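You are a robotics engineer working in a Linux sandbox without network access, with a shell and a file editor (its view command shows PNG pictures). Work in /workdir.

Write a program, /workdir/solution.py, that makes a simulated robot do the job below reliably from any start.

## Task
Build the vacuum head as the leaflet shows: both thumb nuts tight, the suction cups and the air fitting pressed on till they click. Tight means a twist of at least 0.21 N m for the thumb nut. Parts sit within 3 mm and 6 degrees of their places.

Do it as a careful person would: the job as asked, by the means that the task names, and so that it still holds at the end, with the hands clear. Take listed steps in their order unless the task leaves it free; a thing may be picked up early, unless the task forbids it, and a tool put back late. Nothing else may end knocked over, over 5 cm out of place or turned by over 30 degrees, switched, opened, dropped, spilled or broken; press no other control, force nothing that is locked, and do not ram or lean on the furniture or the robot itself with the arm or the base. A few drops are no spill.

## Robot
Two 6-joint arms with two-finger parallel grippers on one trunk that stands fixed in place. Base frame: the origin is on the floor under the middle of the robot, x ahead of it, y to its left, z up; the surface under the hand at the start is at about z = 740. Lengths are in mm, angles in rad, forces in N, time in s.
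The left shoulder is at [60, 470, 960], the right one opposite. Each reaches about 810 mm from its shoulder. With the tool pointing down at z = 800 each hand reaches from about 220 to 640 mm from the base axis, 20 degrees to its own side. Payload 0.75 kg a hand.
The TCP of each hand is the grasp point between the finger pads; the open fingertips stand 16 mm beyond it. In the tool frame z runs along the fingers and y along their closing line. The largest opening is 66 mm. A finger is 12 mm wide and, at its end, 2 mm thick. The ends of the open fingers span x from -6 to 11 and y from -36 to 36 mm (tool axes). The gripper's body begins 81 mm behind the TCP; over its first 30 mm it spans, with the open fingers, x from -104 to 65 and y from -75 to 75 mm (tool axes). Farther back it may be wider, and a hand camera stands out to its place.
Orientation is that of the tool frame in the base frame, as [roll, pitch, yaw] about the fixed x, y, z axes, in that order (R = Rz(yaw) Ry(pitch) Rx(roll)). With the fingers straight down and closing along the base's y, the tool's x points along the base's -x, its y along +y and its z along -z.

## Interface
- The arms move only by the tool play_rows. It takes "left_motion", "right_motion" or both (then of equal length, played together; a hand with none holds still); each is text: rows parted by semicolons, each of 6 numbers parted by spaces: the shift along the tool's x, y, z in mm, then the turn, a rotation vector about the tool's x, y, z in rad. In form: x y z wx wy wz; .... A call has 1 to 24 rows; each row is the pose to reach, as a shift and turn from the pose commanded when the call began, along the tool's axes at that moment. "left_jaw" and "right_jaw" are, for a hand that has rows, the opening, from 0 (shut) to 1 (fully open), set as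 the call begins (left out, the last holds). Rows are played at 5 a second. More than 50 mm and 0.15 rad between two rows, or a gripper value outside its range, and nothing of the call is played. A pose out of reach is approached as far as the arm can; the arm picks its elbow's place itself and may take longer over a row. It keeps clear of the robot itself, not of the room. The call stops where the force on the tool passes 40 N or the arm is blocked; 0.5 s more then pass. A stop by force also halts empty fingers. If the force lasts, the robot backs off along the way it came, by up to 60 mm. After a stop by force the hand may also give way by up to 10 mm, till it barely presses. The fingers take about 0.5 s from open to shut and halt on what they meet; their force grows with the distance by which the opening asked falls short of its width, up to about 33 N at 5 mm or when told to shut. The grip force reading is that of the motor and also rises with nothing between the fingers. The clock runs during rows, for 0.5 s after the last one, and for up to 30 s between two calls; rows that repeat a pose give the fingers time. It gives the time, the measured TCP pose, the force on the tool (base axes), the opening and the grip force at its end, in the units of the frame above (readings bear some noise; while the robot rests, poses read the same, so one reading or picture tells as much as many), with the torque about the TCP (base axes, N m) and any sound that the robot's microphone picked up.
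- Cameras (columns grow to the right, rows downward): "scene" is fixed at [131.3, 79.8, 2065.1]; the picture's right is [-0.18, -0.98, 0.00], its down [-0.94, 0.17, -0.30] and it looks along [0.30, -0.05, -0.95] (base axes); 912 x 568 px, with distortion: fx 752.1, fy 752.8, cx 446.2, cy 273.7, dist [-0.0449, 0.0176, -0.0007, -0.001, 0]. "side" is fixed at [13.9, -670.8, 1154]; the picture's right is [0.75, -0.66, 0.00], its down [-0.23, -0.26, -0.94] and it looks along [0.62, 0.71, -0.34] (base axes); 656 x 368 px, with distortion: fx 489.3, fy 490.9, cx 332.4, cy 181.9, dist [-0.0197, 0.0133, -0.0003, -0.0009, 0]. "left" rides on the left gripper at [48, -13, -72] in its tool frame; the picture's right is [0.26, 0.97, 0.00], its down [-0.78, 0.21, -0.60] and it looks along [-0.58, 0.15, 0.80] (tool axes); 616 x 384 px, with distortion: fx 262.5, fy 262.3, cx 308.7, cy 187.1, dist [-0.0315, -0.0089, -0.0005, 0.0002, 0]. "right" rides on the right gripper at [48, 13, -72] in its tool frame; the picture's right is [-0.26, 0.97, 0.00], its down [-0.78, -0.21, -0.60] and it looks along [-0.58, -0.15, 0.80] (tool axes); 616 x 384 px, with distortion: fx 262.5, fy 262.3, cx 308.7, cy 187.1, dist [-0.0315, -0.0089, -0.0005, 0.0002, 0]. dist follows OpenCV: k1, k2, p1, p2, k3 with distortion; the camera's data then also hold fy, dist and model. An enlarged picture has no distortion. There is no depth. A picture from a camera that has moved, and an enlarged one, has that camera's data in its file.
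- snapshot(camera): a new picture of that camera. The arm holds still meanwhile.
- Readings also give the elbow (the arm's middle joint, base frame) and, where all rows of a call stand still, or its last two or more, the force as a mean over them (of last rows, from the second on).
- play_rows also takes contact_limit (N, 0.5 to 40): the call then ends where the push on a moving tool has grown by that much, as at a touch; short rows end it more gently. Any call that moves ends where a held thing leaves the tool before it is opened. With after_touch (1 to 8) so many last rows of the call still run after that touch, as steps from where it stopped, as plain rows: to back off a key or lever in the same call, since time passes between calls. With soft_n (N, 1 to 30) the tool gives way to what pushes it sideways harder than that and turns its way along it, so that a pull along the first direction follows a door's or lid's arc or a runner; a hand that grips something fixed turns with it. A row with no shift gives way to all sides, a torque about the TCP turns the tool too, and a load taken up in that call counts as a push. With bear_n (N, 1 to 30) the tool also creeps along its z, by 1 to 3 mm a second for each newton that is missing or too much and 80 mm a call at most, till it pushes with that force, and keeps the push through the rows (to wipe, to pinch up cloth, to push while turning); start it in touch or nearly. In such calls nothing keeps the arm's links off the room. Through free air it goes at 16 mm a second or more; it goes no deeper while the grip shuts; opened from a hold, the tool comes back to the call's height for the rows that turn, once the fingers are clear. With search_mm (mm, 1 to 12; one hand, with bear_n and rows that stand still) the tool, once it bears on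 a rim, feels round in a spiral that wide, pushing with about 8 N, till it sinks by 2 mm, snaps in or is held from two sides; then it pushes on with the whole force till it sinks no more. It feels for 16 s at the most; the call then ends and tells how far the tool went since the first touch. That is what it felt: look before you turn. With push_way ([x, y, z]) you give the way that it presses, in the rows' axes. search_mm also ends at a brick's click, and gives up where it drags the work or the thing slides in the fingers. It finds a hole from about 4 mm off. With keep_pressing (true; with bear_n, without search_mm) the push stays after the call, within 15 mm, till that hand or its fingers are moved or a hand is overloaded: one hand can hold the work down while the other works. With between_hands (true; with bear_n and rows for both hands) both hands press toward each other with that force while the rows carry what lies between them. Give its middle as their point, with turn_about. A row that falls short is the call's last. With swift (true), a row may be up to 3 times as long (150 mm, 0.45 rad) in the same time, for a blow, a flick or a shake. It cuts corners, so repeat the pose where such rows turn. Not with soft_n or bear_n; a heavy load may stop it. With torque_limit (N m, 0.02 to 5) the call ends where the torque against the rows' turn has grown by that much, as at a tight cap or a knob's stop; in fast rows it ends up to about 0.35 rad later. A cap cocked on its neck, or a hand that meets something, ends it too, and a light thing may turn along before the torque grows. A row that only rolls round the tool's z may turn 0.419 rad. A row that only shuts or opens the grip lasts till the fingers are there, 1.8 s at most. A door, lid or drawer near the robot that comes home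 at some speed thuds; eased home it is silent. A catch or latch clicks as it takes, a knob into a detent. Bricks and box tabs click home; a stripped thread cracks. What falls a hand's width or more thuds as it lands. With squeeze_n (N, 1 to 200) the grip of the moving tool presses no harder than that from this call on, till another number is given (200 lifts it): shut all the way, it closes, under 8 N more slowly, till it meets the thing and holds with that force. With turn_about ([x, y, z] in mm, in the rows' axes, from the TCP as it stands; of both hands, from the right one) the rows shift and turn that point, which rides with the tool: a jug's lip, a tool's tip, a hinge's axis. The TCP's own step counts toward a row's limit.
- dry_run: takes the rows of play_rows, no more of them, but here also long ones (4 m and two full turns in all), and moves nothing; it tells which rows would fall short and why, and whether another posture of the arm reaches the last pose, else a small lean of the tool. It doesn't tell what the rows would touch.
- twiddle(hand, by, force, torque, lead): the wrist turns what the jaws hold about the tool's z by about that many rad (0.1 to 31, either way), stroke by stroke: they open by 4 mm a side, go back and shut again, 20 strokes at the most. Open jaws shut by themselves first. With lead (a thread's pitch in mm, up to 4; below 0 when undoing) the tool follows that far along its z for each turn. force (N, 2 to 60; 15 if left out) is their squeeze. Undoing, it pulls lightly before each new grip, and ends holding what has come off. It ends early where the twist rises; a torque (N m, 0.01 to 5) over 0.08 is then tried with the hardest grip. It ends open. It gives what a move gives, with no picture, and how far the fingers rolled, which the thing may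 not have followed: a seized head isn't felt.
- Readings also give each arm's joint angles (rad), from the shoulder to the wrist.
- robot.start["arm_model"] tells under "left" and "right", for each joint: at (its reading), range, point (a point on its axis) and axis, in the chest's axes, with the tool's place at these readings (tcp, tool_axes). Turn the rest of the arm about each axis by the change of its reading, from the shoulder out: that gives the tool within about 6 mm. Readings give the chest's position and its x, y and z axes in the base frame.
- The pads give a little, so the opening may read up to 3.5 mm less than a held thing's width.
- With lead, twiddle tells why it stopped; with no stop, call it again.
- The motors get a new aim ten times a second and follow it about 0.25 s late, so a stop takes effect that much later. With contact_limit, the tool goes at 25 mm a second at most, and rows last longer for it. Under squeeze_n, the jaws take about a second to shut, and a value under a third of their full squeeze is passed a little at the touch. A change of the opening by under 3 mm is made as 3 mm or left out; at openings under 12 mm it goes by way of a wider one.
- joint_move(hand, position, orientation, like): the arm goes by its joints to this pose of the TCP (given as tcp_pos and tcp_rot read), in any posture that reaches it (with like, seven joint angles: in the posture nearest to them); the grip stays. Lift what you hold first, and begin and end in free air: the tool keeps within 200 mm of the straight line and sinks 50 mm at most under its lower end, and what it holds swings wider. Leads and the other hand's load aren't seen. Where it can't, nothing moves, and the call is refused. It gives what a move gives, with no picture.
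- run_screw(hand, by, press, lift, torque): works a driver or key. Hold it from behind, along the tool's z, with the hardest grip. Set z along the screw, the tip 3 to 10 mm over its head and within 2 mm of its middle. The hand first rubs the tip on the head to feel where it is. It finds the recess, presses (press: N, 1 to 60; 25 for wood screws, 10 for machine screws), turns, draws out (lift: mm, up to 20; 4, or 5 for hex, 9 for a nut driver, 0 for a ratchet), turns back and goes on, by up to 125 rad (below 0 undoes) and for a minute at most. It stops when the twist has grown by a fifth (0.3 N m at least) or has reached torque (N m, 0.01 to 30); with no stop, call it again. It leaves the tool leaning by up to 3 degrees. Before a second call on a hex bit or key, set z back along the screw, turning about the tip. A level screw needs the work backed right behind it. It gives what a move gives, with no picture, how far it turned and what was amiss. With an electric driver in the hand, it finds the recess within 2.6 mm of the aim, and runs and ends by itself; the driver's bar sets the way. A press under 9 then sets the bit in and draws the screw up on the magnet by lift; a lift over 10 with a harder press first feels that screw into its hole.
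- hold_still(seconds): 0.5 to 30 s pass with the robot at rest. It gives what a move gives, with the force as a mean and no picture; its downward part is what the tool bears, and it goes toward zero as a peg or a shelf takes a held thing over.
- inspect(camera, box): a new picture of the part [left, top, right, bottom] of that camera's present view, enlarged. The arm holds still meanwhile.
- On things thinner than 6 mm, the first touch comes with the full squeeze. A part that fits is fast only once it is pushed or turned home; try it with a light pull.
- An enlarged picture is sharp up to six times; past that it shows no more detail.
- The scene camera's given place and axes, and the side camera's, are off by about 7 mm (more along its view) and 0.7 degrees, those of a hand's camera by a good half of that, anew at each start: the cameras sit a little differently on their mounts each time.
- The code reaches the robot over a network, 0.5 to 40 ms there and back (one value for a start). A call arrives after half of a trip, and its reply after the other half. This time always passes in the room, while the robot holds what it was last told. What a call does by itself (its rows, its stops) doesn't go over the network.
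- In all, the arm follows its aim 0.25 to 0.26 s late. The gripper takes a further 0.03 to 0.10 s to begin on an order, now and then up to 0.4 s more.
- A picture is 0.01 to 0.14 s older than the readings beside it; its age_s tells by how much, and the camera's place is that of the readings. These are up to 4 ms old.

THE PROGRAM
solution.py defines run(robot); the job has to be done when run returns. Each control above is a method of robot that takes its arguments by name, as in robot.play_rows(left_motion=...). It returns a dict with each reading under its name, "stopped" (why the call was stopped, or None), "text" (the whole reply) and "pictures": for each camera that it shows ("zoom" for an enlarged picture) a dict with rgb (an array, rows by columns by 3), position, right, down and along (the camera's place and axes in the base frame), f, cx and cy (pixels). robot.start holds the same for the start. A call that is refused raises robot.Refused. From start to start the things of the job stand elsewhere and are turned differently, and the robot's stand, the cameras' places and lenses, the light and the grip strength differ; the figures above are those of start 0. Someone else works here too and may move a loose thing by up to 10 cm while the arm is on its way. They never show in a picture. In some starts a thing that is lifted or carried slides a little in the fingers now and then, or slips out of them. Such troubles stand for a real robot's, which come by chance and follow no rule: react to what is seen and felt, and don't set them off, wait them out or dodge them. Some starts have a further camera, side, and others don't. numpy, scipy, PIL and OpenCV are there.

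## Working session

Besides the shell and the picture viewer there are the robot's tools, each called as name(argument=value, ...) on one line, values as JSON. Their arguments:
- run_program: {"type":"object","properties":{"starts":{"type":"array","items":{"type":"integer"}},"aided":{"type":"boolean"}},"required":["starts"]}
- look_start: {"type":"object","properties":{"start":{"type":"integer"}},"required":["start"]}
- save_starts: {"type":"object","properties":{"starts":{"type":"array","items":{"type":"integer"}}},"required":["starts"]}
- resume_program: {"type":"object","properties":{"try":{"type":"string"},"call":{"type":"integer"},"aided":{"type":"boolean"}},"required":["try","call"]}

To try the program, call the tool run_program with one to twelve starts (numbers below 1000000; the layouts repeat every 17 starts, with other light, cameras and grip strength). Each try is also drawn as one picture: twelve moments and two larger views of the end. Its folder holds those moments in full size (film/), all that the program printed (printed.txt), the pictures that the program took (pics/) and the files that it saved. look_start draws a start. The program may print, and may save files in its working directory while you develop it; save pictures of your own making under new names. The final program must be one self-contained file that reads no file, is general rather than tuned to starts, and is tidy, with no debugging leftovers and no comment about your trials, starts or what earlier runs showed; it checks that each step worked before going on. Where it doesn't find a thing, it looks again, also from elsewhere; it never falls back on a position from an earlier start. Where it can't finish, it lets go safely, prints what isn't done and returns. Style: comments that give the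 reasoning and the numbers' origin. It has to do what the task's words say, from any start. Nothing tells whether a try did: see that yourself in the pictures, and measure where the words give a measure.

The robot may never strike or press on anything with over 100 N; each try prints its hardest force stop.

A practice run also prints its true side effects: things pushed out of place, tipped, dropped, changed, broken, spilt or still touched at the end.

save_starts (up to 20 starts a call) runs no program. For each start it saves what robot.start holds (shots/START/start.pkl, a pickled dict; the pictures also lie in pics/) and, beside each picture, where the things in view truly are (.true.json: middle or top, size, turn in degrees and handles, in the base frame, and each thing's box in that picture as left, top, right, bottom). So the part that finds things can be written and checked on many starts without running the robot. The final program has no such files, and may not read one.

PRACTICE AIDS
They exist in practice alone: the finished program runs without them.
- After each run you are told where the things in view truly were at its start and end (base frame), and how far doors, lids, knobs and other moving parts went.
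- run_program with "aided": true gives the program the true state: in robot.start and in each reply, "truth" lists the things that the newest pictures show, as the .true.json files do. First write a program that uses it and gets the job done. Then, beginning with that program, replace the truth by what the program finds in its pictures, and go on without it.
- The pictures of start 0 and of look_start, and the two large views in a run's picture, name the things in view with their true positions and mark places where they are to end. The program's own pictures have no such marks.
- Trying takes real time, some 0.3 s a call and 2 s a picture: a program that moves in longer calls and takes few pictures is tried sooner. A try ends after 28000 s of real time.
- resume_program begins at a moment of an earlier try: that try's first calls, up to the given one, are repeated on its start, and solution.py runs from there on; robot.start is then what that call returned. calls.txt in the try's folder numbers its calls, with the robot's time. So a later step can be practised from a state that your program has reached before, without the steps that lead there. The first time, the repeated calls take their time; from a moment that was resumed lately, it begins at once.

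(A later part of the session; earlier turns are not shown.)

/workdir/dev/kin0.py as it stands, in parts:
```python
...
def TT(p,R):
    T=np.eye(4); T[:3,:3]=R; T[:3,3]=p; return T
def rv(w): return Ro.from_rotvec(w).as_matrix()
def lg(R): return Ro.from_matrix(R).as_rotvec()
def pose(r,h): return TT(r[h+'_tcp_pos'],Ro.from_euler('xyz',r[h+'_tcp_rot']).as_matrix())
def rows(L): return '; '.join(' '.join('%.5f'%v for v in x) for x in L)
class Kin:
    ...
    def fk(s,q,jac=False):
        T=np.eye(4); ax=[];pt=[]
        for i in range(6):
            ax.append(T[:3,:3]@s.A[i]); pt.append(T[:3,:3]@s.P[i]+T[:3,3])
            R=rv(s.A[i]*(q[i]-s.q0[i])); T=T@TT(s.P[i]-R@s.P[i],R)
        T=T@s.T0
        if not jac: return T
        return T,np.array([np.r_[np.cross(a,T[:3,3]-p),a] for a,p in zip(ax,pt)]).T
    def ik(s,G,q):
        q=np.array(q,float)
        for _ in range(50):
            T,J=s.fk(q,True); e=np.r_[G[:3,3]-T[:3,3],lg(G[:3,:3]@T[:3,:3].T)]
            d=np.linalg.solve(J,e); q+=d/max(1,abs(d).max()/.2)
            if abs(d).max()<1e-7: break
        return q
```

```bash
cd /workdir; ls runs/005_start1; cat > dev/an1.py <<'E'
import sys; sys.path.insert(0,'dev')
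from kin0 import *
log,st=pickle.load(open('runs/005_start1/log.pkl','rb'))
K=Kin(st,'right'); np.set_printoptions(precision=1)
for tag,qc,r in log:
    q=K.ik(pose(r,'right'),qc); qr=np.array(r['right_joint angles'])[[0,1,3,4,5,6]]
    T,J=K.fk(q,True); J=J.copy(); J[:3]/=1000
    tau=J.T@np.r_[r['right_force'],r['right_ft_torque']]
    print('%-7s'%tag,'qc',np.round(qc*1000).astype(int),'e',(q-qc)*1000,'dr',np.round((qr-q)*1000).astype(int),'tau',np.round(tau*100).astype(int))
E
python3 dev/an1.py | sed 's/  */ /g'
```

```text
calls.txt
film
film.png
log.pkl
pics
printed.txt
solution.py
a qc [ 755 481 1497 1 1164 754] e [ 1.3 6.5 17.3 0.2 2.1 -2.5] dr [ 0 0 2 1 -3 1] tau [ 30 90 170 17 90 0]
still qc [ 755 481 1497 1 1164 754] e [ 0.7 5.9 17.8 1.7 0.7 -3.7] dr [ 0 1 0 0 -1 2] tau [ 4 -9 88 2 70 1]
still qc [ 755 481 1497 1 1164 754] e [ 1.3 5.5 18.6 0.3 -1. -2.5] dr [ 0 1 -1 1 1 1] tau [-12 8 93 -4 67 -2]
still qc [ 755 481 1497 1 1164 754] e [ 1.2 6. 17.4 0.3 -0.3 -2.6] dr [0 0 0 1 0 1] tau [ 40 -30 53 16 54 -1]
still10 qc [ 755 481 1497 1 1164 754] e [ 1.8 6.8 15.9 0.3 0.3 -2. ] dr [-1 0 0 1 -1 0] tau [-28 -12 58 -11 47 -1]
still20 qc [ 755 481 1497 1 1164 754] e [ 1.2 7.1 15. 1.1 -1.2 -1. ] dr [ 0 1 -1 0 1 -1] tau [ 50 -13 72 19 61 -2]
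tri qc [ 759 485 1501 5 1168 758] e [-2.7 10. 10.3 -1.1 3.6 -5.8] dr [ 0 0 -1 0 -1 0] tau [-30 41 129 -16 74 -4]
tri qc [ 763 489 1505 9 1172 762] e [-5.5 12. 5.6 -0.3 5.7 -1.6] dr [0 1 0 1 0 1] tau [ 2 -11 63 -5 49 -5]
tri qc [ 767 493 1509 13 1176 766] e [-6.6 9. 3.3 -0.6 5.3 -5.3] dr [ 1 -1 0 0 0 2] tau [-36 -32 5 -22 15 -7]
tri qc [ 771 497 1513 17 1180 770] e [-6. 4.4 6.3 -0.4 -4.3 -6.4] dr [-1 0 -2 0 2 1] tau [ 16 -37 -48 2 -19 -2]
tri qc [ 775 501 1517 21 1184 774] e [-5.1 4.2 6.2 -4.1 -6.2 -4. ] dr [ 0 -1 0 0 2 0] tau [-21 -29 -26 -11 -5 -1]
tri qc [ 779 505 1521 25 1188 778] e [-6.9 5.5 3.9 -0.2 -4.4 -6.5] dr [ 1 0 0 0 -1 0] tau [ 17 -37 -24 5 -4 -1]
tri qc [ 783 509 1525 29 1192 782] e [-5.5 6.1 5.7 -3.7 -6.3 -5. ] dr [ 0 0 1 -1 -1 0] tau [ -5 -41 5 -6 20 -4]
tri qc [ 787 513 1529 33 1196 786] e [-7.2 10.4 2.1 -0.1 -1.5 -5.6] dr [ 0 -1 1 -1 -1 0] tau [ -3 -66 -45 -1 -7 0]
tri qc [ 791 517 1533 37 1200 790] e [-2.7 6.3 5.8 -4.4 -4.8 -0.6] dr [-1 1 -1 1 1 0] tau [ 10 -28 -39 -1 -17 -4]
tri qc [ 795 521 1537 41 1204 794] e [-7. 6.9 4.1 -0.2 -3.2 -5. ] dr [-1 0 2 0 0 0] tau [-15 -30 -23 -15 -4 -7]
tri qc [ 799 525 1541 45 1208 798] e [-2.8 5.9 6.8 -4.3 -5.9 -1.7] dr [ 0 -1 2 2 -2 0] tau [-40 -48 -52 -28 -14 -4]
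tri qc [ 803 529 1545 49 1212 802] e [-7.2 5.1 6.3 2.5 -6.3 -6.4] dr [0 0 0 0 0 0] tau [-17 -31 -36 -10 -13 -2]
tri qc [ 799 525 1541 45 1208 798] e [-2.9 10.4 10.7 4.6 3.8 -0.8] dr [ 2 1 0 0 -1 1] tau [-29 5 85 -16 57 -4]
tri qc [ 795 521 1537 41 1204 794] e [ 1.4 15.1 12. 2.3 5.1 0.5] dr [ 2 0 -1 -1 0 0] tau [ -1 40 117 1 71 2]
tri qc [ 791 517 1533 37 1200 790] e [ 5.3 20.3 13.4 -0.4 3.7 4.6] dr [ 0 -1 1 1 -1 0] tau [-6 39 90 0 49 3]
tri qc [ 787 513 1529 33 1196 786] e [ 4.9 24.3 10.3 0.2 0.1 4.6] dr [ 0 -1 1 0 -1 0] tau [36 54 23 25 -5 7]
tri qc [ 783 509 1525 29 1192 782] e [ 4.7 27.4 13.8 3.6 2.8 4.9] dr [-1 0 0 -1 1 0] tau [10 89 89 8 22 3]
tri qc [ 779 505 1521 25 1188 778] e [ 4.5 31. 16.5 4.7 0.8 6.3] dr [ 1 0 0 -1 1 1] tau [ 0 65 20 2 -11 3]
tri qc [ 775 501 1517 21 1184 774] e [ 7.2 29.5 18.5 -1.1 -5. 3.1] dr [0 1 0 2 1 0] tau [ 1 42 -3 2 -18 5]
tri qc [ 771 497 1513 17 1180 770] e [ 5.9 33.7 19. 1.5 1.6 2.5] dr [ 0 1 0 -1 0 1] tau [ 14 107 76 16 5 4]
tri qc [ 767 493 1509 13 1176 766] e [ 7.6 33.2 17.8 -1. 1.2 4.7] dr [ 0 -1 2 0 -2 -1] tau [-8 77 41 -1 1 2]
tri qc [ 763 489 1505 9 1172 762] e [ 2.6 32.4 19.1 4. -1.4 -0.2] dr [ 0 1 0 -1 2 -1] tau [-4 81 40 0 -6 1]
tri qc [ 759 485 1501 5 1168 758] e [ 6.7 30.7 21.1 1.2 -6. 3.1] dr [-2 0 0 1 0 0] tau [ 9 67 36 7 1 4]
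tri qc [ 755 481 1497 1 1164 754] e [ 8.6 35. 15.6 -2.5 -0.1 7.5] dr [-1 -1 2 0 0 0] tau [ 2 68 67 3 18 0]
tri qc [ 751 477 1493 -3 1160 750] e [ 3.3 35.7 14. 2. 5.1 2.1] dr [ 0 -1 1 1 -1 -2] tau [-24 89 24 -9 -16 3]
tri qc [ 747 473 1489 -7 1156 746] e [ 6.4 34.7 12.7 3.3 5.2 4.5] dr [ 1 -1 2 -1 -3 0] tau [ 2 61 56 11 13 7]
tri qc [ 743 469 1485 -11 1152 742] e [ 6.7 33.2 17.2 1.7 -1.5 7.4] dr [-1 -1 -1 1 1 0] tau [ 3 61 27 4 -4 1]
tri qc [ 739 465 1481 -15 1148 738] e [ 6. 31.4 18.2 2.4 -2.5 6.1] dr [ 0 1 -3 -1 2 1] tau [-10 69 37 4 2 7]
tri qc [ 735 461 1477 -19 1144 734] e [ 8.1 35. 16.5 -1.9 2.4 9.5] dr [-1 1 0 0 0 1] tau [-1 83 46 4 -2 4]
tri qc [ 731 457 1473 -23 1140 730] e [ 7.2 33.8 17. 2.1 1.5 9.5] dr [ 0 0 -1 -2 1 1] tau [-16 72 58 1 9 4]
tri qc [ 727 453 1469 -27 1136 726] e [ 4.3 33.5 17.3 4.8 1.1 8. ] dr [ 0 -1 0 0 0 1] tau [ 36 103 70 16 8 3]
tri qc [ 723 449 1465 -31 1132 722] e [ 5. 33.9 14.1 3. 4.7 2.8] dr [ 0 0 -1 0 -1 -1] tau [ 41 51 -6 17 -24 1]
tri qc [ 719 445 1461 -35 1128 718] e [ 2.4 31.7 16.4 3.2 -1.4 3.4] dr [ 2 0 0 -1 -1 2] tau [ 12 84 30 12 -11 5]
tri qc [ 715 441 1457 -39 1124 714] e [ 5.5 34.9 15.6 0.7 4.1 7. ] dr [ 1 0 0 -1 -2 0] tau [ 6 107 52 10 -7 6]
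tri qc [ 711 437 1453 -43 1120 710] e [ 2.8 32.9 18.9 3.1 1.8 5.6] dr [ 0 0 1 0 -1 1] tau [ 36 102 67 17 6 4]
tri qc [ 707 433 1449 -47 1116 706] e [ 3.3 32.8 16.2 3.6 0.1 -3.2] dr [0 1 1 0 1 0] tau [ 3 51 -12 0 -28 -2]
tri qc [ 711 437 1453 -43 1120 710] e [-0.7 28. 12.7 -0.1 -2.8 -3.3] dr [ 0 -1 0 0 1 0] tau [ 22 7 -33 4 -30 -6]
tri qc [ 715 441 1457 -39 1124 714] e [-5.1 25.4 6. 1.5 0.8 -6.9] dr [ 0 -2 3 0 -3 0] tau [-52 12 -16 -24 -18 -3]
tri qc [ 719 445 1461 -35 1128 718] e [-3.9 20.8 2.8 -2.6 0.4 -4.6] dr [ 1 -1 2 0 -2 1] tau [-22 -18 -51 -15 -25 -6]
tri qc [ 723 449 1465 -31 1132 722] e [-6.5 16.4 4.4 -0.4 -4.7 -6.6] dr [ 0 -1 0 1 -1 -1] tau [ 34 -23 -52 8 -29 -4]
tri qc [ 727 453 1469 -27 1136 726] e [-4. 11.9 3.7 -1.4 -4.7 -6.1] dr [ 0 0 0 1 -1 -1] tau [-22 -40 -41 -14 -15 -3]
tri qc [ 731 457 1473 -23 1140 730] e [-3.7 10.1 2.1 -1.3 -0.9 -5.1] dr [ 1 -1 2 -1 0 -1] tau [ 8 -38 -12 -2 5 -3]
tri qc [ 735 461 1477 -19 1144 734] e [-6.1 7.6 5.2 1.7 -6. -8.1] dr [ 1 0 -1 1 2 0] tau [ 4 -39 -64 -3 -30 -3]
tri qc [ 739 465 1481 -15 1148 738] e [-5. 8.3 0.8 -1.9 -2.8 -4.9] dr [ 1 0 2 0 1 -2] tau [-46 -49 -28 -19 -1 -1]
tri qc [ 743 469 1485 -11 1152 742] e [-6.1 7. 1. 0.3 -2.6 -7.2] dr [ 0 0 -1 1 0 0] tau [ -1 -39 -51 -4 -23 -3]
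tri qc [ 747 473 1489 -7 1156 746] e [-4.9 6.6 1.8 -3.8 -3. -3.9] dr [ 0 -1 3 1 -1 0] tau [-22 -80 -74 -11 -25 -3]
tri qc [ 751 477 1493 -3 1160 750] e [-7.4 4.7 5. -1.4 -5.4 -6.9] dr [ 0 1 -1 0 0 1] tau [-30 -64 -40 -15 -4 -3]
tri qc [ 755 481 1497 1 1164 754] e [-7.5 7.5 3.9 2.3 -3.9 -6.9] dr [ 2 -1 0 -1 0 0] tau [-26 -41 -40 -12 -14 -3]
big qc [ 835 561 1577 81 1244 834] e [-7.6 6.7 -2. -6.5 -1.1 -9. ] dr [ 0 0 -1 1 1 1] tau [ 8 -59 -40 1 -5 -3]
still qc [ 835 561 1577 81 1244 834] e [-7.5 6.8 -0.5 -6.1 0. -8.5] dr [ 0 0 -1 1 0 1] tau [22 -5 28 4 25 -3]
still5 qc [ 835 561 1577 81 1244 834] e [-8. 7.3 0.3 -4.6 0.2 -9.8] dr [ 0 -1 0 -1 -1 2] tau [-16 -40 -43 -10 -12 -4]
big qc [ 755 481 1497 1 1164 754] e [ 3.7 31.5 20. -0.4 1.2 3.6] dr [0 1 0 0 0 1] tau [10 85 51 11 2 6]
still qc [ 755 481 1497 1 1164 754] e [ 3.6 32.3 17.9 -1.2 1.8 4. ] dr [ 0 -2 2 -1 0 -1] tau [-20 56 59 -6 23 3]
still5 qc [ 755 481 1497 1 1164 754] e [ 3.6 30.8 18.9 -1.1 -0.5 4. ] dr [ 0 0 -1 -1 0 -1] tau [19 99 64 12 8 3]
big qc [ 675 401 1417 -79 1084 674] e [ 4.1 32.1 13.6 5.1 10.8 6.1] dr [ 0 0 2 1 -1 -1] tau [-16 89 59 5 10 9]
still qc [ 675 401 1417 -79 1084 674] e [ 4.3 31.6 12.3 5. 10.3 4.2] dr [ 0 1 -1 1 -1 1] tau [61 42 17 28 -7 3]
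still5 qc [ 675 401 1417 -79 1084 674] e [ 3.4 31.6 10.4 5.9 10.2 4.7] dr [ 1 -1 0 1 -1 -2] tau [34 65 52 21 11 4]
big qc [ 755 481 1497 1 1164 754] e [ 0.3 2.8 4. -6. -1.6 -0.8] dr [ 1 0 2 1 -2 1] tau [-15 -15 -32 -10 -16 -3]
still qc [ 755 481 1497 1 1164 754] e [ 0.3 2.3 8.1 -2.2 -4.4 -0.4] dr [ 1 0 -1 0 1 1] tau [ -5 -43 -17 0 3 1]
still5 qc [ 755 481 1497 1 1164 754] e [ 0.7 2.6 9. -3. -5. 0.3] dr [0 0 0 0 2 0] tau [ -8 -61 -52 -11 -12 -4]
rand qc [ 496 379 1728 1 1035 1075] e [ 4.6 27.7 0.3 1.6 2.9 -4. ] dr [ 0 1 1 0 -1 2] tau [ -13 -22 -104 -7 -59 -1]
rand qc [ 700 730 938 0 1473 424] e [-4.9 4.9 24.7 1. -7. 8.7] dr [ 1 0 0 -1 0 0] tau [-42 -27 1 -9 16 4]
rand qc [ 792 534 1220 1 1387 1388] e [-6.3 36. -0.7 1.7 4.3 -5. ] dr [ 0 -1 2 1 -1 -1] tau [-41 -4 -97 -20 -76 2]
rand qc [ 334 375 1508 0 1260 722] e [ 1.2 32.6 1. -1.6 -1.4 6.8] dr [ 0 0 -1 -1 0 1] tau [ -2 -16 -118 8 -80 7]
rand qc [ 554 589 1285 0 1268 646] e [-1.8 8.2 18.3 -2.5 -0.7 8.6] dr [ 0 2 -1 0 0 1] tau [ 16 51 149 10 93 5]
rand qc [ 639 -130 2206 0 1067 461] e [-6.1 18.9 -3.7 -0.1 8.3 2.8] dr [-1 -1 1 2 -2 0] tau [ -23 -16 -120 -21 -63 -2]
rand qc [ 556 294 1548 0 1300 -22] e [ 6.5 6.1 17.6 1.2 -0.7 3.6] dr [ 0 0 1 1 -1 0] tau [ -1 63 137 3 66 4]
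rand qc [ 645 480 1349 0 1312 778] e [-4.1 8.2 18.6 -0. -1.7 -4.9] dr [ 0 -2 2 2 -2 -2] tau [ 21 59 143 9 84 -2]
rand qc [ 881 232 1792 1 1118 1107] e [ -5.8 31.7 -6.2 2.4 5.5 -11.1] dr [-1 0 -1 -1 0 0] tau [-14 35 -79 -8 -65 -4]
rand qc [ 797 464 1302 1 1377 967] e [ 6.6 10. 17.8 1.2 -0.9 10.1] dr [-1 -1 2 0 -2 -1] tau [ -6 33 136 2 90 3]
rand qc [ 540 282 1694 1 1166 733] e [ 5.6 32. -3.3 -1.5 6.3 4. ] dr [ 1 0 -2 -1 1 0] tau [ -4 -48 -163 -7 -88 0]
rand qc [ 832 478 1500 0 1164 683] e [-4.3 13.3 7.8 2.6 9.4 5.7] dr [-1 -1 2 0 -1 -1] tau [ -4 61 140 -3 76 -1]
rand qc [ 944 239 1695 1 1207 1255] e [ -6.4 31.4 -2.5 1. 2.7 -11.1] dr [0 0 0 0 0 0] tau [ -23 -8 -105 -14 -74 -1]
rand qc [ 342 436 1535 1 1171 761] e [ 2.8 7.8 18.1 0.5 0. 3.3] dr [ 1 -1 0 -1 0 0] tau [-14 26 88 -7 53 -2]
rand qc [ 778 460 1530 1 1152 1314] e [-5.5 7.9 13.4 -1.8 -3.5 -4.8] dr [-1 1 0 1 -1 -2] tau [ 1 9 51 -2 36 -2]
rand qc [ 530 215 1969 0 959 432] e [ 6.3 25.4 -0.6 0.3 0.5 6.8] dr [ 0 -1 1 -1 -1 -1] tau [ 42 2 -85 21 -52 3]
rand qc [ 790 329 1755 0 1059 259] e [-2.9 9.3 11.5 1.4 4.8 7.3] dr [ 0 -1 0 -2 -1 1] tau [-40 -21 71 -16 53 3]
rand qc [ 490 77 1972 0 1093 -23] e [ 7.6 18.7 7.3 -1. -7. 6.1] dr [-1 0 -2 1 1 -2] tau [ 0 -9 -106 3 -64 5]
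rand qc [ 835 510 1359 1 1273 923] e [-2. 6.9 15.4 -1.2 -1. -3.8] dr [0 0 1 1 0 0] tau [ 2 41 128 1 78 0]
rand qc [ 785 620 1033 1 1490 832] e [ 5.7 11.8 12.4 -1. 5.2 4.2] dr [0 1 0 0 1 1] tau [-32 55 146 -12 103 4]
rand qc [ 564 475 1408 0 1259 221] e [ 6.3 33.1 -0.4 -1.8 5.8 13. ] dr [0 2 0 0 0 0] tau [ 21 -18 -140 10 -98 3]
rand qc [ 768 357 1542 0 1244 249] e [-5.3 34.5 -4. 1.3 5.2 -2. ] dr [ 0 0 1 1 -1 -1] tau [ 4 18 -84 5 -67 -1]
rand qc [ 893 181 1734 0 1228 331] e [-9. 24.7 3. 3.3 -1.3 -5.3] dr [ 1 0 0 0 -1 0] tau [ -13 -1 -114 -9 -77 -3]
rand qc [ 987 210 1677 0 1256 438] e [-5.2 5.4 19.3 2.4 0.7 -4. ] dr [ 1 1 -3 -1 1 1] tau [-31 36 126 -14 68 -1]
rand qc [ 958 341 1510 0 1291 570] e [ 5.1 7.7 13.1 0.9 6. -6.1] dr [ 0 1 1 -1 0 0] tau [ 28 36 123 15 70 -4]
```

```bash
cd /workdir; cat > dev/exp0.py <<'E'
D=np.diag([-1.,1,-1])
SAG=np.array([0,.02,.009,0,0,0]); BAND=np.array([.005,.013,.008,.002,.003,.005])
LOG=[]
class Arm0:
    def __init__(s,robot,h):
        s.robot=robot; s.h=h; s.K=Kin(robot.start,h); s.r=robot.start
        s.C=pose(s.r,h); s.C[:3,:3]=D; s.qc=s.K.ik(s.C,s.K.q0)
    def jm(s,p,R=D):
        s.r=s.robot.joint_move(hand=s.h,position=list(map(float,p)),orientation=list(Ro.from_matrix(R).as_euler('xyz')))
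        s.C=TT(p,R); s.qc=s.K.ik(s.C,s.q())
    def q(s): return np.array(s.r[s.h+'_joint angles'])[[0,1,3,4,5,6]]
    def qm(s): return s.K.ik(pose(s.r,s.h),s.q())
    def goq(s,q,n=1,hold=0,tag='',**k):
        L=[]; X=np.linalg.inv(s.C)@s.K.fk(q)
        n=max(n,int(np.linalg.norm(X[:3,3])/30)+1,int(np.linalg.norm(lg(X[:3,:3]))/.12)+1)
        for i in range(n):
            X=np.linalg.inv(s.C)@s.K.fk(s.qc+(q-s.qc)*(i+1)/n); L.append(np.r_[X[:3,3],lg(X[:3,:3])])
        L+=[L[-1]]*hold
        if 'jaw' in k: k[s.h+'_jaw']=k.pop('jaw')
        s.r=s.robot.play_rows(**{s.h+'_motion':rows(L)},**k)
        s.qc=q.copy(); s.C=s.K.fk(q)
        LOG.append(dict(tag=tag,h=s.h,qc=q.copy(),r=dict(s.r)))
        if s.r['stopped']: print(s.r['stopped'])
    def go(s,p,R=D,**k):
        qd=s.K.ik(TT(p,R),s.qc)
        s.goq(qd-SAG+BAND*np.sign(qd-s.qm()),**k)
    def pic(s,tag,box=None,cam=None):
        cam=cam or s.h
        r=s.robot.inspect(camera=cam,box=box) if box else s.robot.snapshot(camera=cam)
        LOG.append(dict(tag=tag,h=s.h,qc=s.qc.copy(),r=dict(s.r),pic=list(r['pictures'].values())[0]))
def save(robot): pickle.dump((LOG,robot.start),open('log.pkl','wb'))
def Rz(a): return rv([0,0,np.radians(a)])
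def Ry(a): return rv([0,np.radians(a),0])
E
cat dev/kin0.py dev/exp0.py > solution.py; cat >> solution.py <<'E'
def run(robot):
    L=Arm0(robot,'left'); R=Arm0(robot,'right')
    L.jm([300,400,950]); R.jm([300,-400,950])
    L.pic('scene',cam='scene')
    for b in ([380,160,540,260],[230,200,390,300],[230,310,390,410],[500,110,660,210],[500,230,660,350]): L.pic('scenez',box=b,cam='scene')
    for j in (1,.7,.45,.25,0):
        L.goq(L.qc,hold=4,jaw=j); L.pic('fing'); L.pic('fingz',box=[180,80,440,240])
        R.goq(R.qc,hold=4,jaw=j); R.pic('fing'); R.pic('fingz',box=[180,80,440,240])
    L.goq(L.qc,jaw=1); R.goq(R.qc,jaw=1)
    L.go([403,205,860],Rz(-102)@D); L.pic('block')
    L.go([403,215,830],Rz(-102)@D); L.pic('block'); L.pic('blockz',box=[180,40,440,200])
    rng=np.random.default_rng(0)
    base=L.qc.copy()
    for i in range(3): L.goq(base); L.pic('still')
    seq=list(np.arange(1,9)*.004)+list(.032-np.arange(1,13)*.004)
    for s in seq: L.goq(base+s*np.array([1,-1,1,1,1,1])); L.pic('tri')
    for i in range(12):
        L.go(np.array([403,215,850])+rng.uniform(-20,20,3),Rz(-102+rng.uniform(-10,10))@D,n=3); L.pic('rand')
    for y in (-60,-20,30,78):
        L.go([403,205,880],Rz(y)@D); L.pic('yaw')
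    L.go([560,260,850],Rz(-25)@Ry(-10)@D); L.pic('keeper')
    L.go([300,400,950])
    R.go([470,-70,860],Rz(45)@Ry(-10)@D); R.pic('flange')
    R.go([520,-20,850],Rz(45)@Ry(-25)@D); R.pic('flange'); R.pic('flangez',box=[200,80,420,220])
    R.go([590,-260,850],Rz(10)@Ry(-15)@D); R.pic('holder'); R.pic('holderz',box=[200,80,420,220])
    R.go([449,-310,810],Rz(20)@D); R.pic('cup'); R.pic('cupz',box=[230,70,390,170])
    R.go([316,-215,810],Rz(20)@D); R.pic('nut'); R.pic('nutz',box=[230,70,390,170])
    R.go([316,-215,900],Rz(20)@D)
    save(robot)
E
```

```text
(no output)
```

run_program(starts=[1])

```text
start 1: the program ran to its end; ended at 83 s after 141 calls; force stops 0; side effects: none; picture: runs/006_start1/film.png
truly, at the start (base frame, mm): flange plate middle [552.0, 6.0, 769.0], turned -107.0 degrees; guide block middle [403.0, 205.0, 752.0], turned -102.0 degrees; keeper plate middle [592.0, 239.0, 745.0], turned -65.0 degrees; brass plunger middle [623.0, -195.0, 773.0], turned -90.0 degrees; brass plunger middle [623.0, -237.0, 773.0], turned -90.0 degrees; brass plunger middle [623.0, -279.0, 773.0], turned -90.0 degrees; suction cup middle [463.0, -151.0, 751.0], turned -93.0 degrees; suction cup middle [432.0, -249.0, 751.0], turned -58.0 degrees; suction cup middle [449.0, -310.0, 751.0], turned -120.0 degrees; thumb nut middle [338.0, -117.0, 748.0], turned -109.0 degrees; thumb nut middle [316.0, -215.0, 748.0], turned -96.0 degrees; air fitting middle [623.0, -321.0, 766.0], turned -90.0 degrees; plunger holder middle [623.0, -258.0, 750.0], turned -90.0 degrees
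truly, at the end (base frame, mm): flange plate middle [552.0, 6.0, 769.0], turned -107.0 degrees; guide block middle [403.0, 205.0, 752.0], turned -102.0 degrees; keeper plate middle [592.0, 239.0, 745.0], turned -65.0 degrees; brass plunger middle [623.0, -195.0, 773.0], turned -90.0 degrees; brass plunger middle [623.0, -237.0, 773.0], turned -90.0 degrees; brass plunger middle [623.0, -279.0, 773.0], turned -90.0 degrees; suction cup middle [463.0, -151.0, 751.0], turned -93.0 degrees; suction cup middle [432.0, -249.0, 751.0], turned -58.0 degrees; suction cup middle [449.0, -310.0, 751.0], turned -120.0 degrees; thumb nut middle [338.0, -117.0, 748.0], turned -109.0 degrees; thumb nut middle [316.0, -215.0, 748.0], turned -96.0 degrees; air fitting middle [623.0, -321.0, 766.0], turned -90.0 degrees; plunger holder middle [623.0, -258.0, 750.0], turned -90.0 degrees
```

```bash
cd /workdir; cat > dev/vu.py <<'E'
import pickle,cv2,numpy as np
def load(run): return pickle.load(open(f'/workdir/runs/{run}/log.pkl','rb'))
def mont(ims,n,fn='/workdir/m1.png',w=None):
    if w: ims=[cv2.resize(i,(w,int(i.shape[0]*w/i.shape[1])),interpolation=cv2.INTER_AREA) for i in ims]
    H=max(i.shape[0] for i in ims); W=max(i.shape[1] for i in ims)
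    out=np.zeros((H*((len(ims)+n-1)//n),W*n,3),np.uint8)
    for k,i in enumerate(ims): out[k//n*H:k//n*H+i.shape[0],k%n*W:k%n*W+i.shape[1]]=i
    cv2.imwrite(fn,out[...,::-1])
E
python3 -c "
import sys; sys.path.insert(0,'dev')
from vu import *
L,st=load('006_start1')
P=[l for l in L if 'pic' in l]
print([(i,l['tag']) for i,l in enumerate(P) if l['tag'] not in('tri','rand','fing','fingz')])
g=lambda t:[l['pic']['rgb'] for l in P if l['tag']==t]
mont([g('fing')[1],g('fing')[5],g('fing')[9],g('fingz')[1],g('fingz')[5],g('fingz')[9],g('block')[1],g('keeper')[0],g('flange')[1],g('holder')[0],g('cup')[0],g('nut')[0]],3)
"
```

```text
[(0, 'scene'), (1, 'scenez'), (2, 'scenez'), (3, 'scenez'), (4, 'scenez'), (5, 'scenez'), (26, 'block'), (27, 'block'), (28, 'blockz'), (29, 'still'), (30, 'still'), (31, 'still'), (64, 'yaw'), (65, 'yaw'), (66, 'yaw'), (67, 'yaw'), (68, 'keeper'), (69, 'flange'), (70, 'flange'), (71, 'flangez'), (72, 'holder'), (73, 'holderz'), (74, 'cup'), (75, 'cupz'), (76, 'nut'), (77, 'nutz')]
```

View /workdir/m1.png

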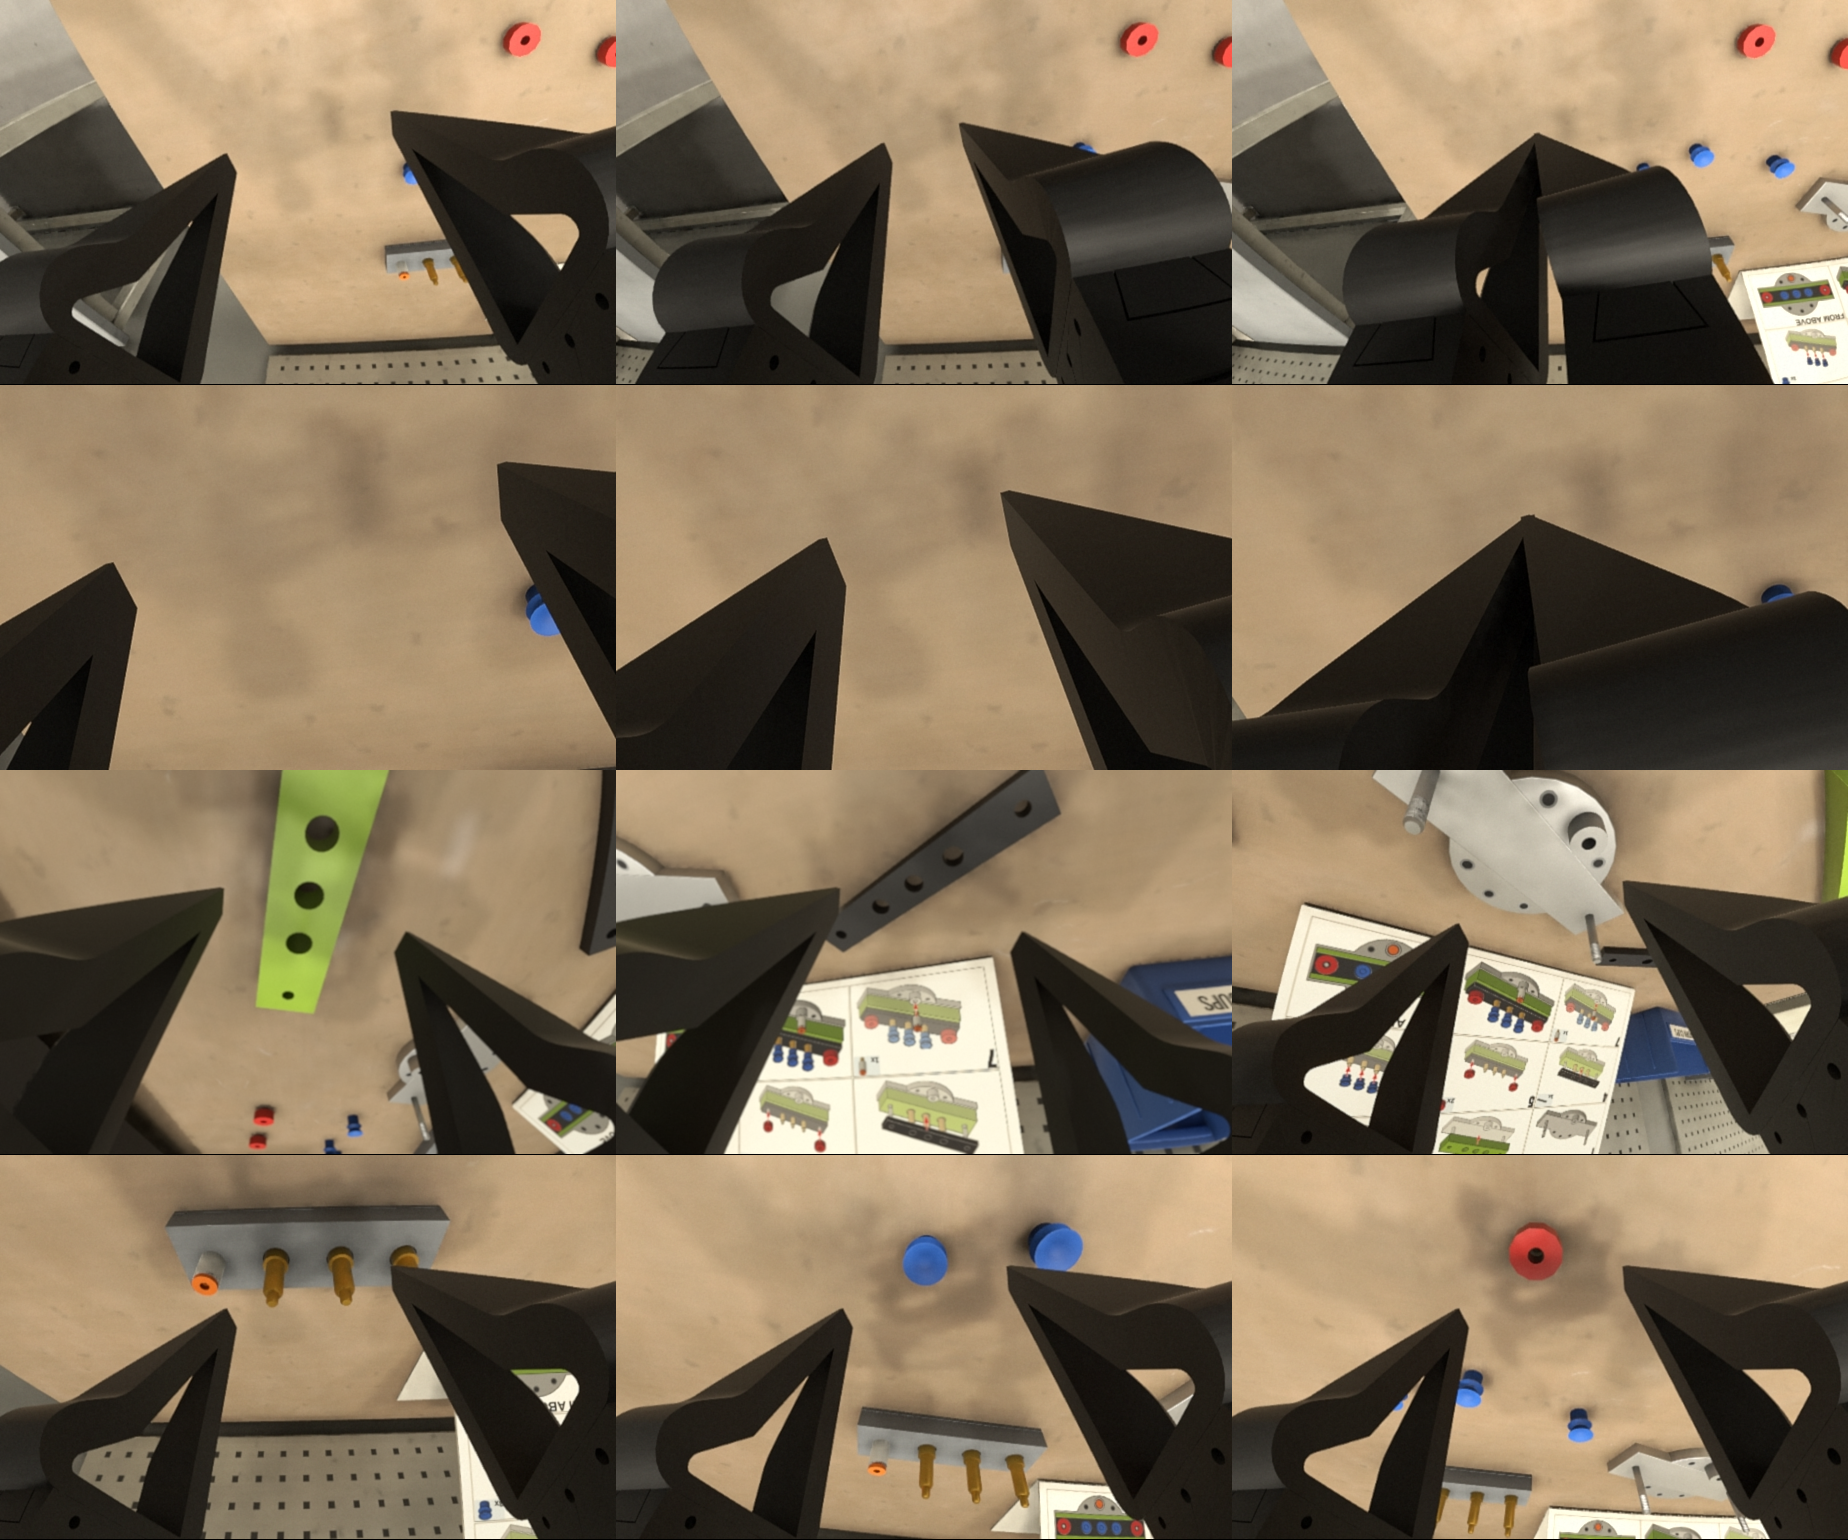

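```bash
cd /workdir; cat > dev/a_geom.py <<'E'
import math

import cv2
import numpy as np
from scipy.ndimage import gaussian_filter1d
from scipy.spatial import ConvexHull, cKDTree
from scipy.spatial.transform import Rotation

# ---------------------------------------------------------------- geometry
# Poses are 4x4 matrices, lengths mm, angles rad unless a name says degrees.

TABLE_Z = 740.0
DEG = math.pi / 180
UP = np.array([0.0, 0.0, 1.0])


def rot(vector):
    return cv2.Rodrigues(np.asarray(vector, float))[0]


def rot_vector(matrix):
    return Rotation.from_matrix(matrix).as_rotvec()


def pose(place=(0, 0, 0), turn=None):
    out = np.eye(4)
    out[:3, 3] = place
    if turn is not None:
        out[:3, :3] = turn
    return out


def flat_pose(x, y, z, yaw=0.0):
    return pose((x, y, z), rot((0, 0, yaw)))


def inverse(T):
    return pose(-T[:3, :3].T @ T[:3, 3], T[:3, :3].T)


def apply(T, points):
    return np.asarray(points, float) @ T[:3, :3].T + T[:3, 3]


def difference(A, B):
    """Shift and rotation vector, in base axes, that take pose B to pose A."""
    return np.r_[A[:3, 3] - B[:3, 3], rot_vector(A[:3, :3] @ B[:3, :3].T)]


def nudged(T, step):
    """T shifted by step[:3] and turned about its own origin by step[3:] (base axes)."""
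    return pose(T[:3, 3] + step[:3], rot(step[3:]) @ T[:3, :3])


def shifted(T, x=0.0, y=0.0, z=0.0):
    return pose(T[:3, 3] + (x, y, z), T[:3, :3])


def yaw_of(T):
    return math.atan2(T[1, 0], T[0, 0])


def tilt_of(T):
    return math.acos(min(1.0, max(-1.0, T[2, 2])))


def wrap(angle, period=2 * math.pi):
    return (angle + period / 2) % period - period / 2


def norm(vector):
    return float(np.linalg.norm(vector))


def skew(v):
    return np.array([[0, -v[2], v[1]], [v[2], 0, -v[0]], [-v[1], v[0], 0]])


class Picture:
    """An undistorted picture with its pinhole camera; `pose` is the camera's as the robot gives it."""

    def __init__(self, data):
        rgb = np.ascontiguousarray(data["rgb"])
        self.K = np.array([[data["f"], 0, data["cx"]], [0, data.get("fy", data["f"]), data["cy"]], [0, 0, 1.0]])
        if data.get("dist") is not None:
            size = rgb.shape[1::-1]
            maps = cv2.initUndistortRectifyMap(self.K, np.asarray(data["dist"], float), None, self.K, size, cv2.CV_32FC1)
            rgb = cv2.remap(rgb, *maps, cv2.INTER_CUBIC, borderMode=cv2.BORDER_REPLICATE)
        self.rgb = rgb.astype(np.float32)
        self.height, self.width = rgb.shape[:2]
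        self.f = float(data["f"])
        axes = np.array([data["right"], data["down"], data["along"]], float).T
        self.pose = pose(data["position"], Rotation.from_matrix(axes).as_matrix())

    def project(self, in_camera):
        depth = np.maximum(in_camera[..., 2:], 1.0)
        return in_camera[..., :2] / depth * np.diag(self.K)[:2] + self.K[:2, 2]

    def rays(self, pixels):
        flat = (np.asarray(pixels, float) - self.K[:2, 2]) / np.diag(self.K)[:2]
        return np.concatenate([flat, np.ones(flat.shape[:-1] + (1,))], -1)

    def inside(self, pixels, margin=0):
        return ((pixels >= margin) & (pixels <= (self.width - 1 - margin, self.height - 1 - margin))).all(-1)
E
cat > dev/t1.py <<'E'
import sys; sys.path.insert(0,'dev')
from a_geom import *; from vu import *
L,st=load('006_start1'); P=[l for l in L if 'pic' in l]
def rect(pic,T,z,ex,ey,s=4):
    xs=np.arange(-ex,ex,1/s); ys=np.arange(ey,-ey,-1/s); X,Y=np.meshgrid(xs,ys)
    uv=pic.project(apply(inverse(pic.pose)@T,np.stack([X,Y,0*X+z],-1))).astype(np.float32)
    im=cv2.remap(pic.rgb,uv[...,0],uv[...,1],cv2.INTER_LINEAR).astype(np.uint8)
    for x in range(-ex,ex,10): im[::4,(x+ex)*s]=(255,0,0) if x%50==0 else (0,0,255)
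    for y in range(-ey,ey,10): im[(y+ey)*s,::4]=(255,0,0) if y%50==0 else (0,0,255)
    return im
ims=[]
for i,T,z in ((1,flat_pose(552,6,740,-107*DEG),10),(2,flat_pose(592,239,740,-65*DEG),10),(3,flat_pose(403,205,740,-102*DEG),24),(4,flat_pose(623,-258,740,-90*DEG),20)):
    ims.append(rect(Picture(P[i]['pic']),T,z,110,70))
mont(ims,2)
E
python3 dev/t1.py
```

```text
(no output)
```

View /workdir/m1.png

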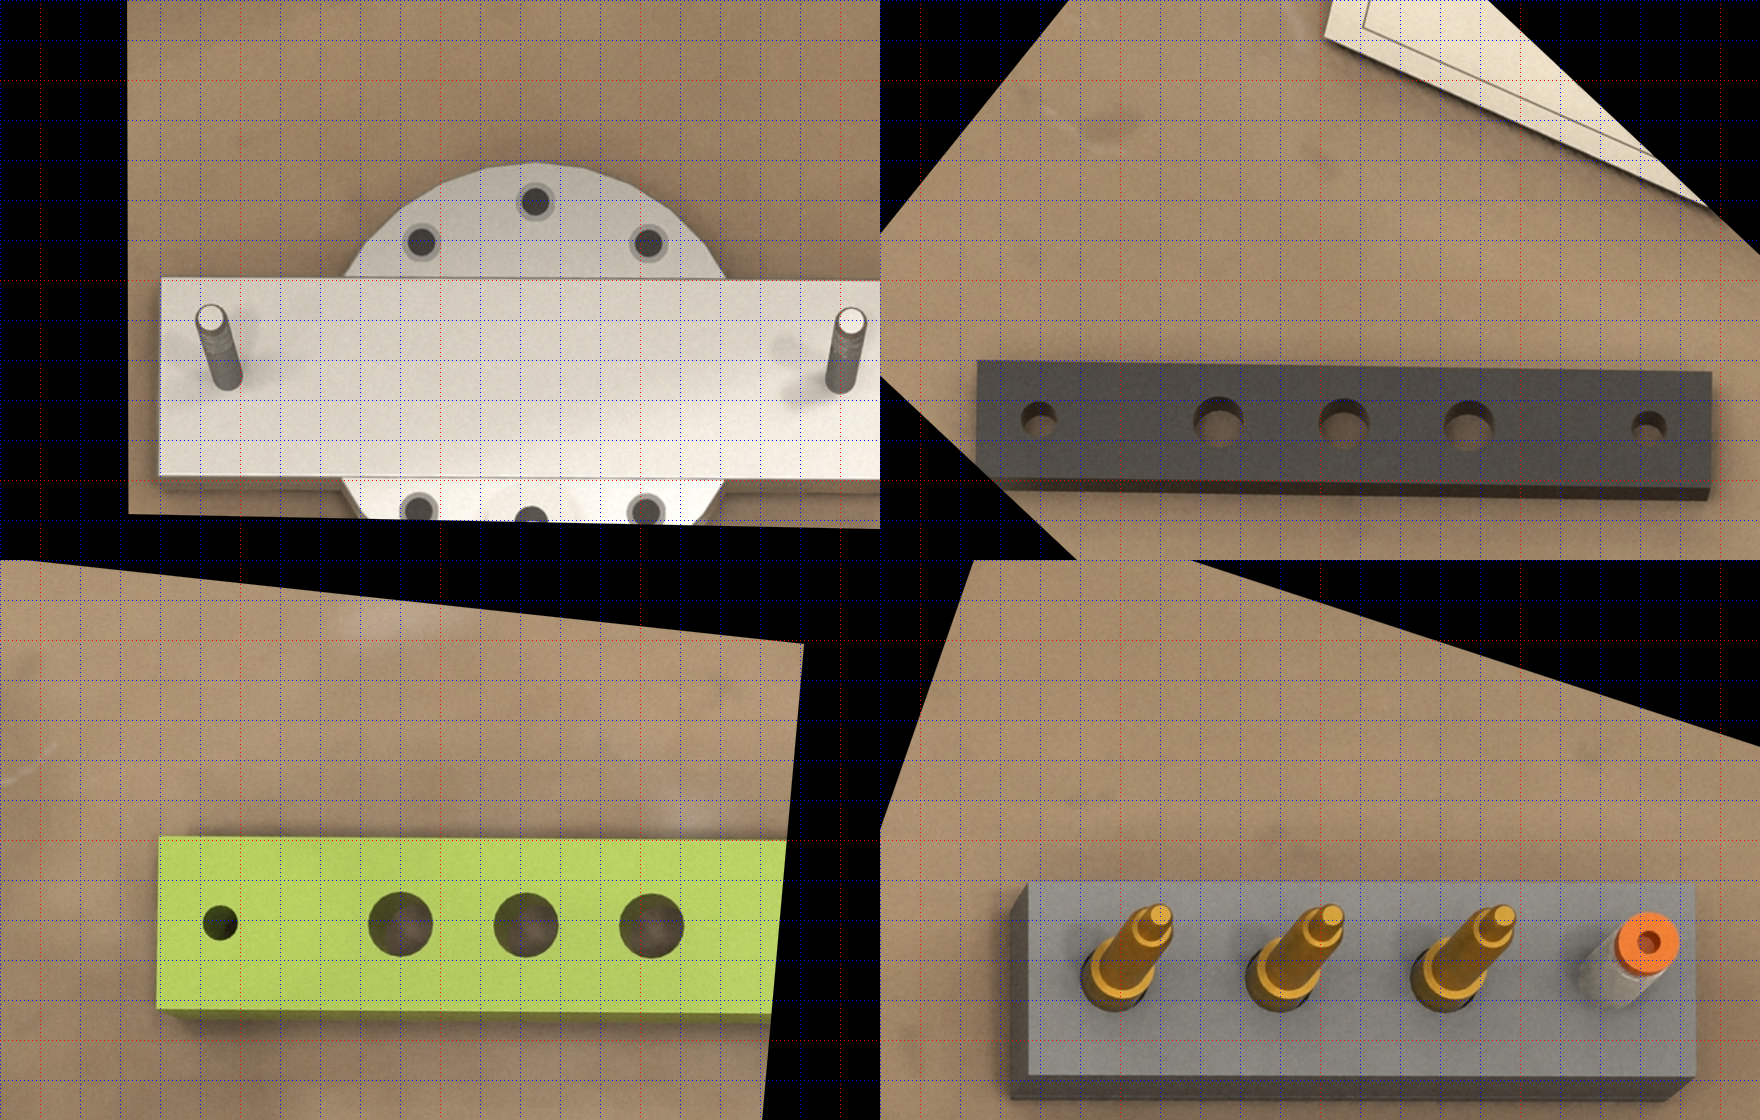

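```bash
cd /workdir; cat > dev/t2.py <<'E'
import sys,json; sys.path.insert(0,'dev')
from a_geom import *; from vu import *
def lp(f):
    d=json.load(open(f+'.json')); d['rgb']=cv2.imread(f+'.png')[...,::-1]; return Picture(d)
def vert(pic,c,ex,z0,z1,s=10,guess=None):
    c=np.array(c,float); v=c-pic.pose[:3,3]; u=np.cross(v,UP); u/=norm(u)
    xs=np.arange(-ex,ex,1/s); zs=np.arange(z1,z0,-1/s); X,Z=np.meshgrid(xs,zs)
    uv=pic.project(apply(inverse(pic.pose),c+X[...,None]*u+Z[...,None]*UP))
    if guess is not None: uv+=np.array(guess)-pic.project(apply(inverse(pic.pose),c))
    uv=uv.astype(np.float32)
    im=np.clip(cv2.remap(pic.rgb,uv[...,0],uv[...,1],cv2.INTER_CUBIC)*1.4,0,255).astype(np.uint8)
    for x in range(-ex,ex,5): im[::6,(x+ex)*s]=(255,255,255) if x%10==0 else (0,0,0)
    for z in range(z1,z0,-5): im[(z1-z)*s,::6]=(255,255,255) if z%10==0 else (0,0,0)
    print(np.degrees(np.arcsin(-v[2]/norm(v))))
    return im
b='runs/002_start0/pics/'
mont([vert(lp(b+'009_zoom'),(612,-279,760),15,-10,55,guess=(346,234)),vert(lp(b+'009_zoom'),(606,-321,760),15,-10,55,guess=(443,288)),
 vert(lp(b+'010_zoom'),(480,-262,740),15,-10,55,guess=(464,244)),vert(lp(b+'010_zoom'),(393,-236,740),20,-10,55,guess=(203,320)),vert(lp(b+'008_zoom'),(510,-54,750),10,-10,55,guess=(545,238))],5)
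E
python3 dev/t2.py
```

```text
28.85677713053122
29.80914931497125
33.73384620671592
35.66617337964172
27.03924551251296
```

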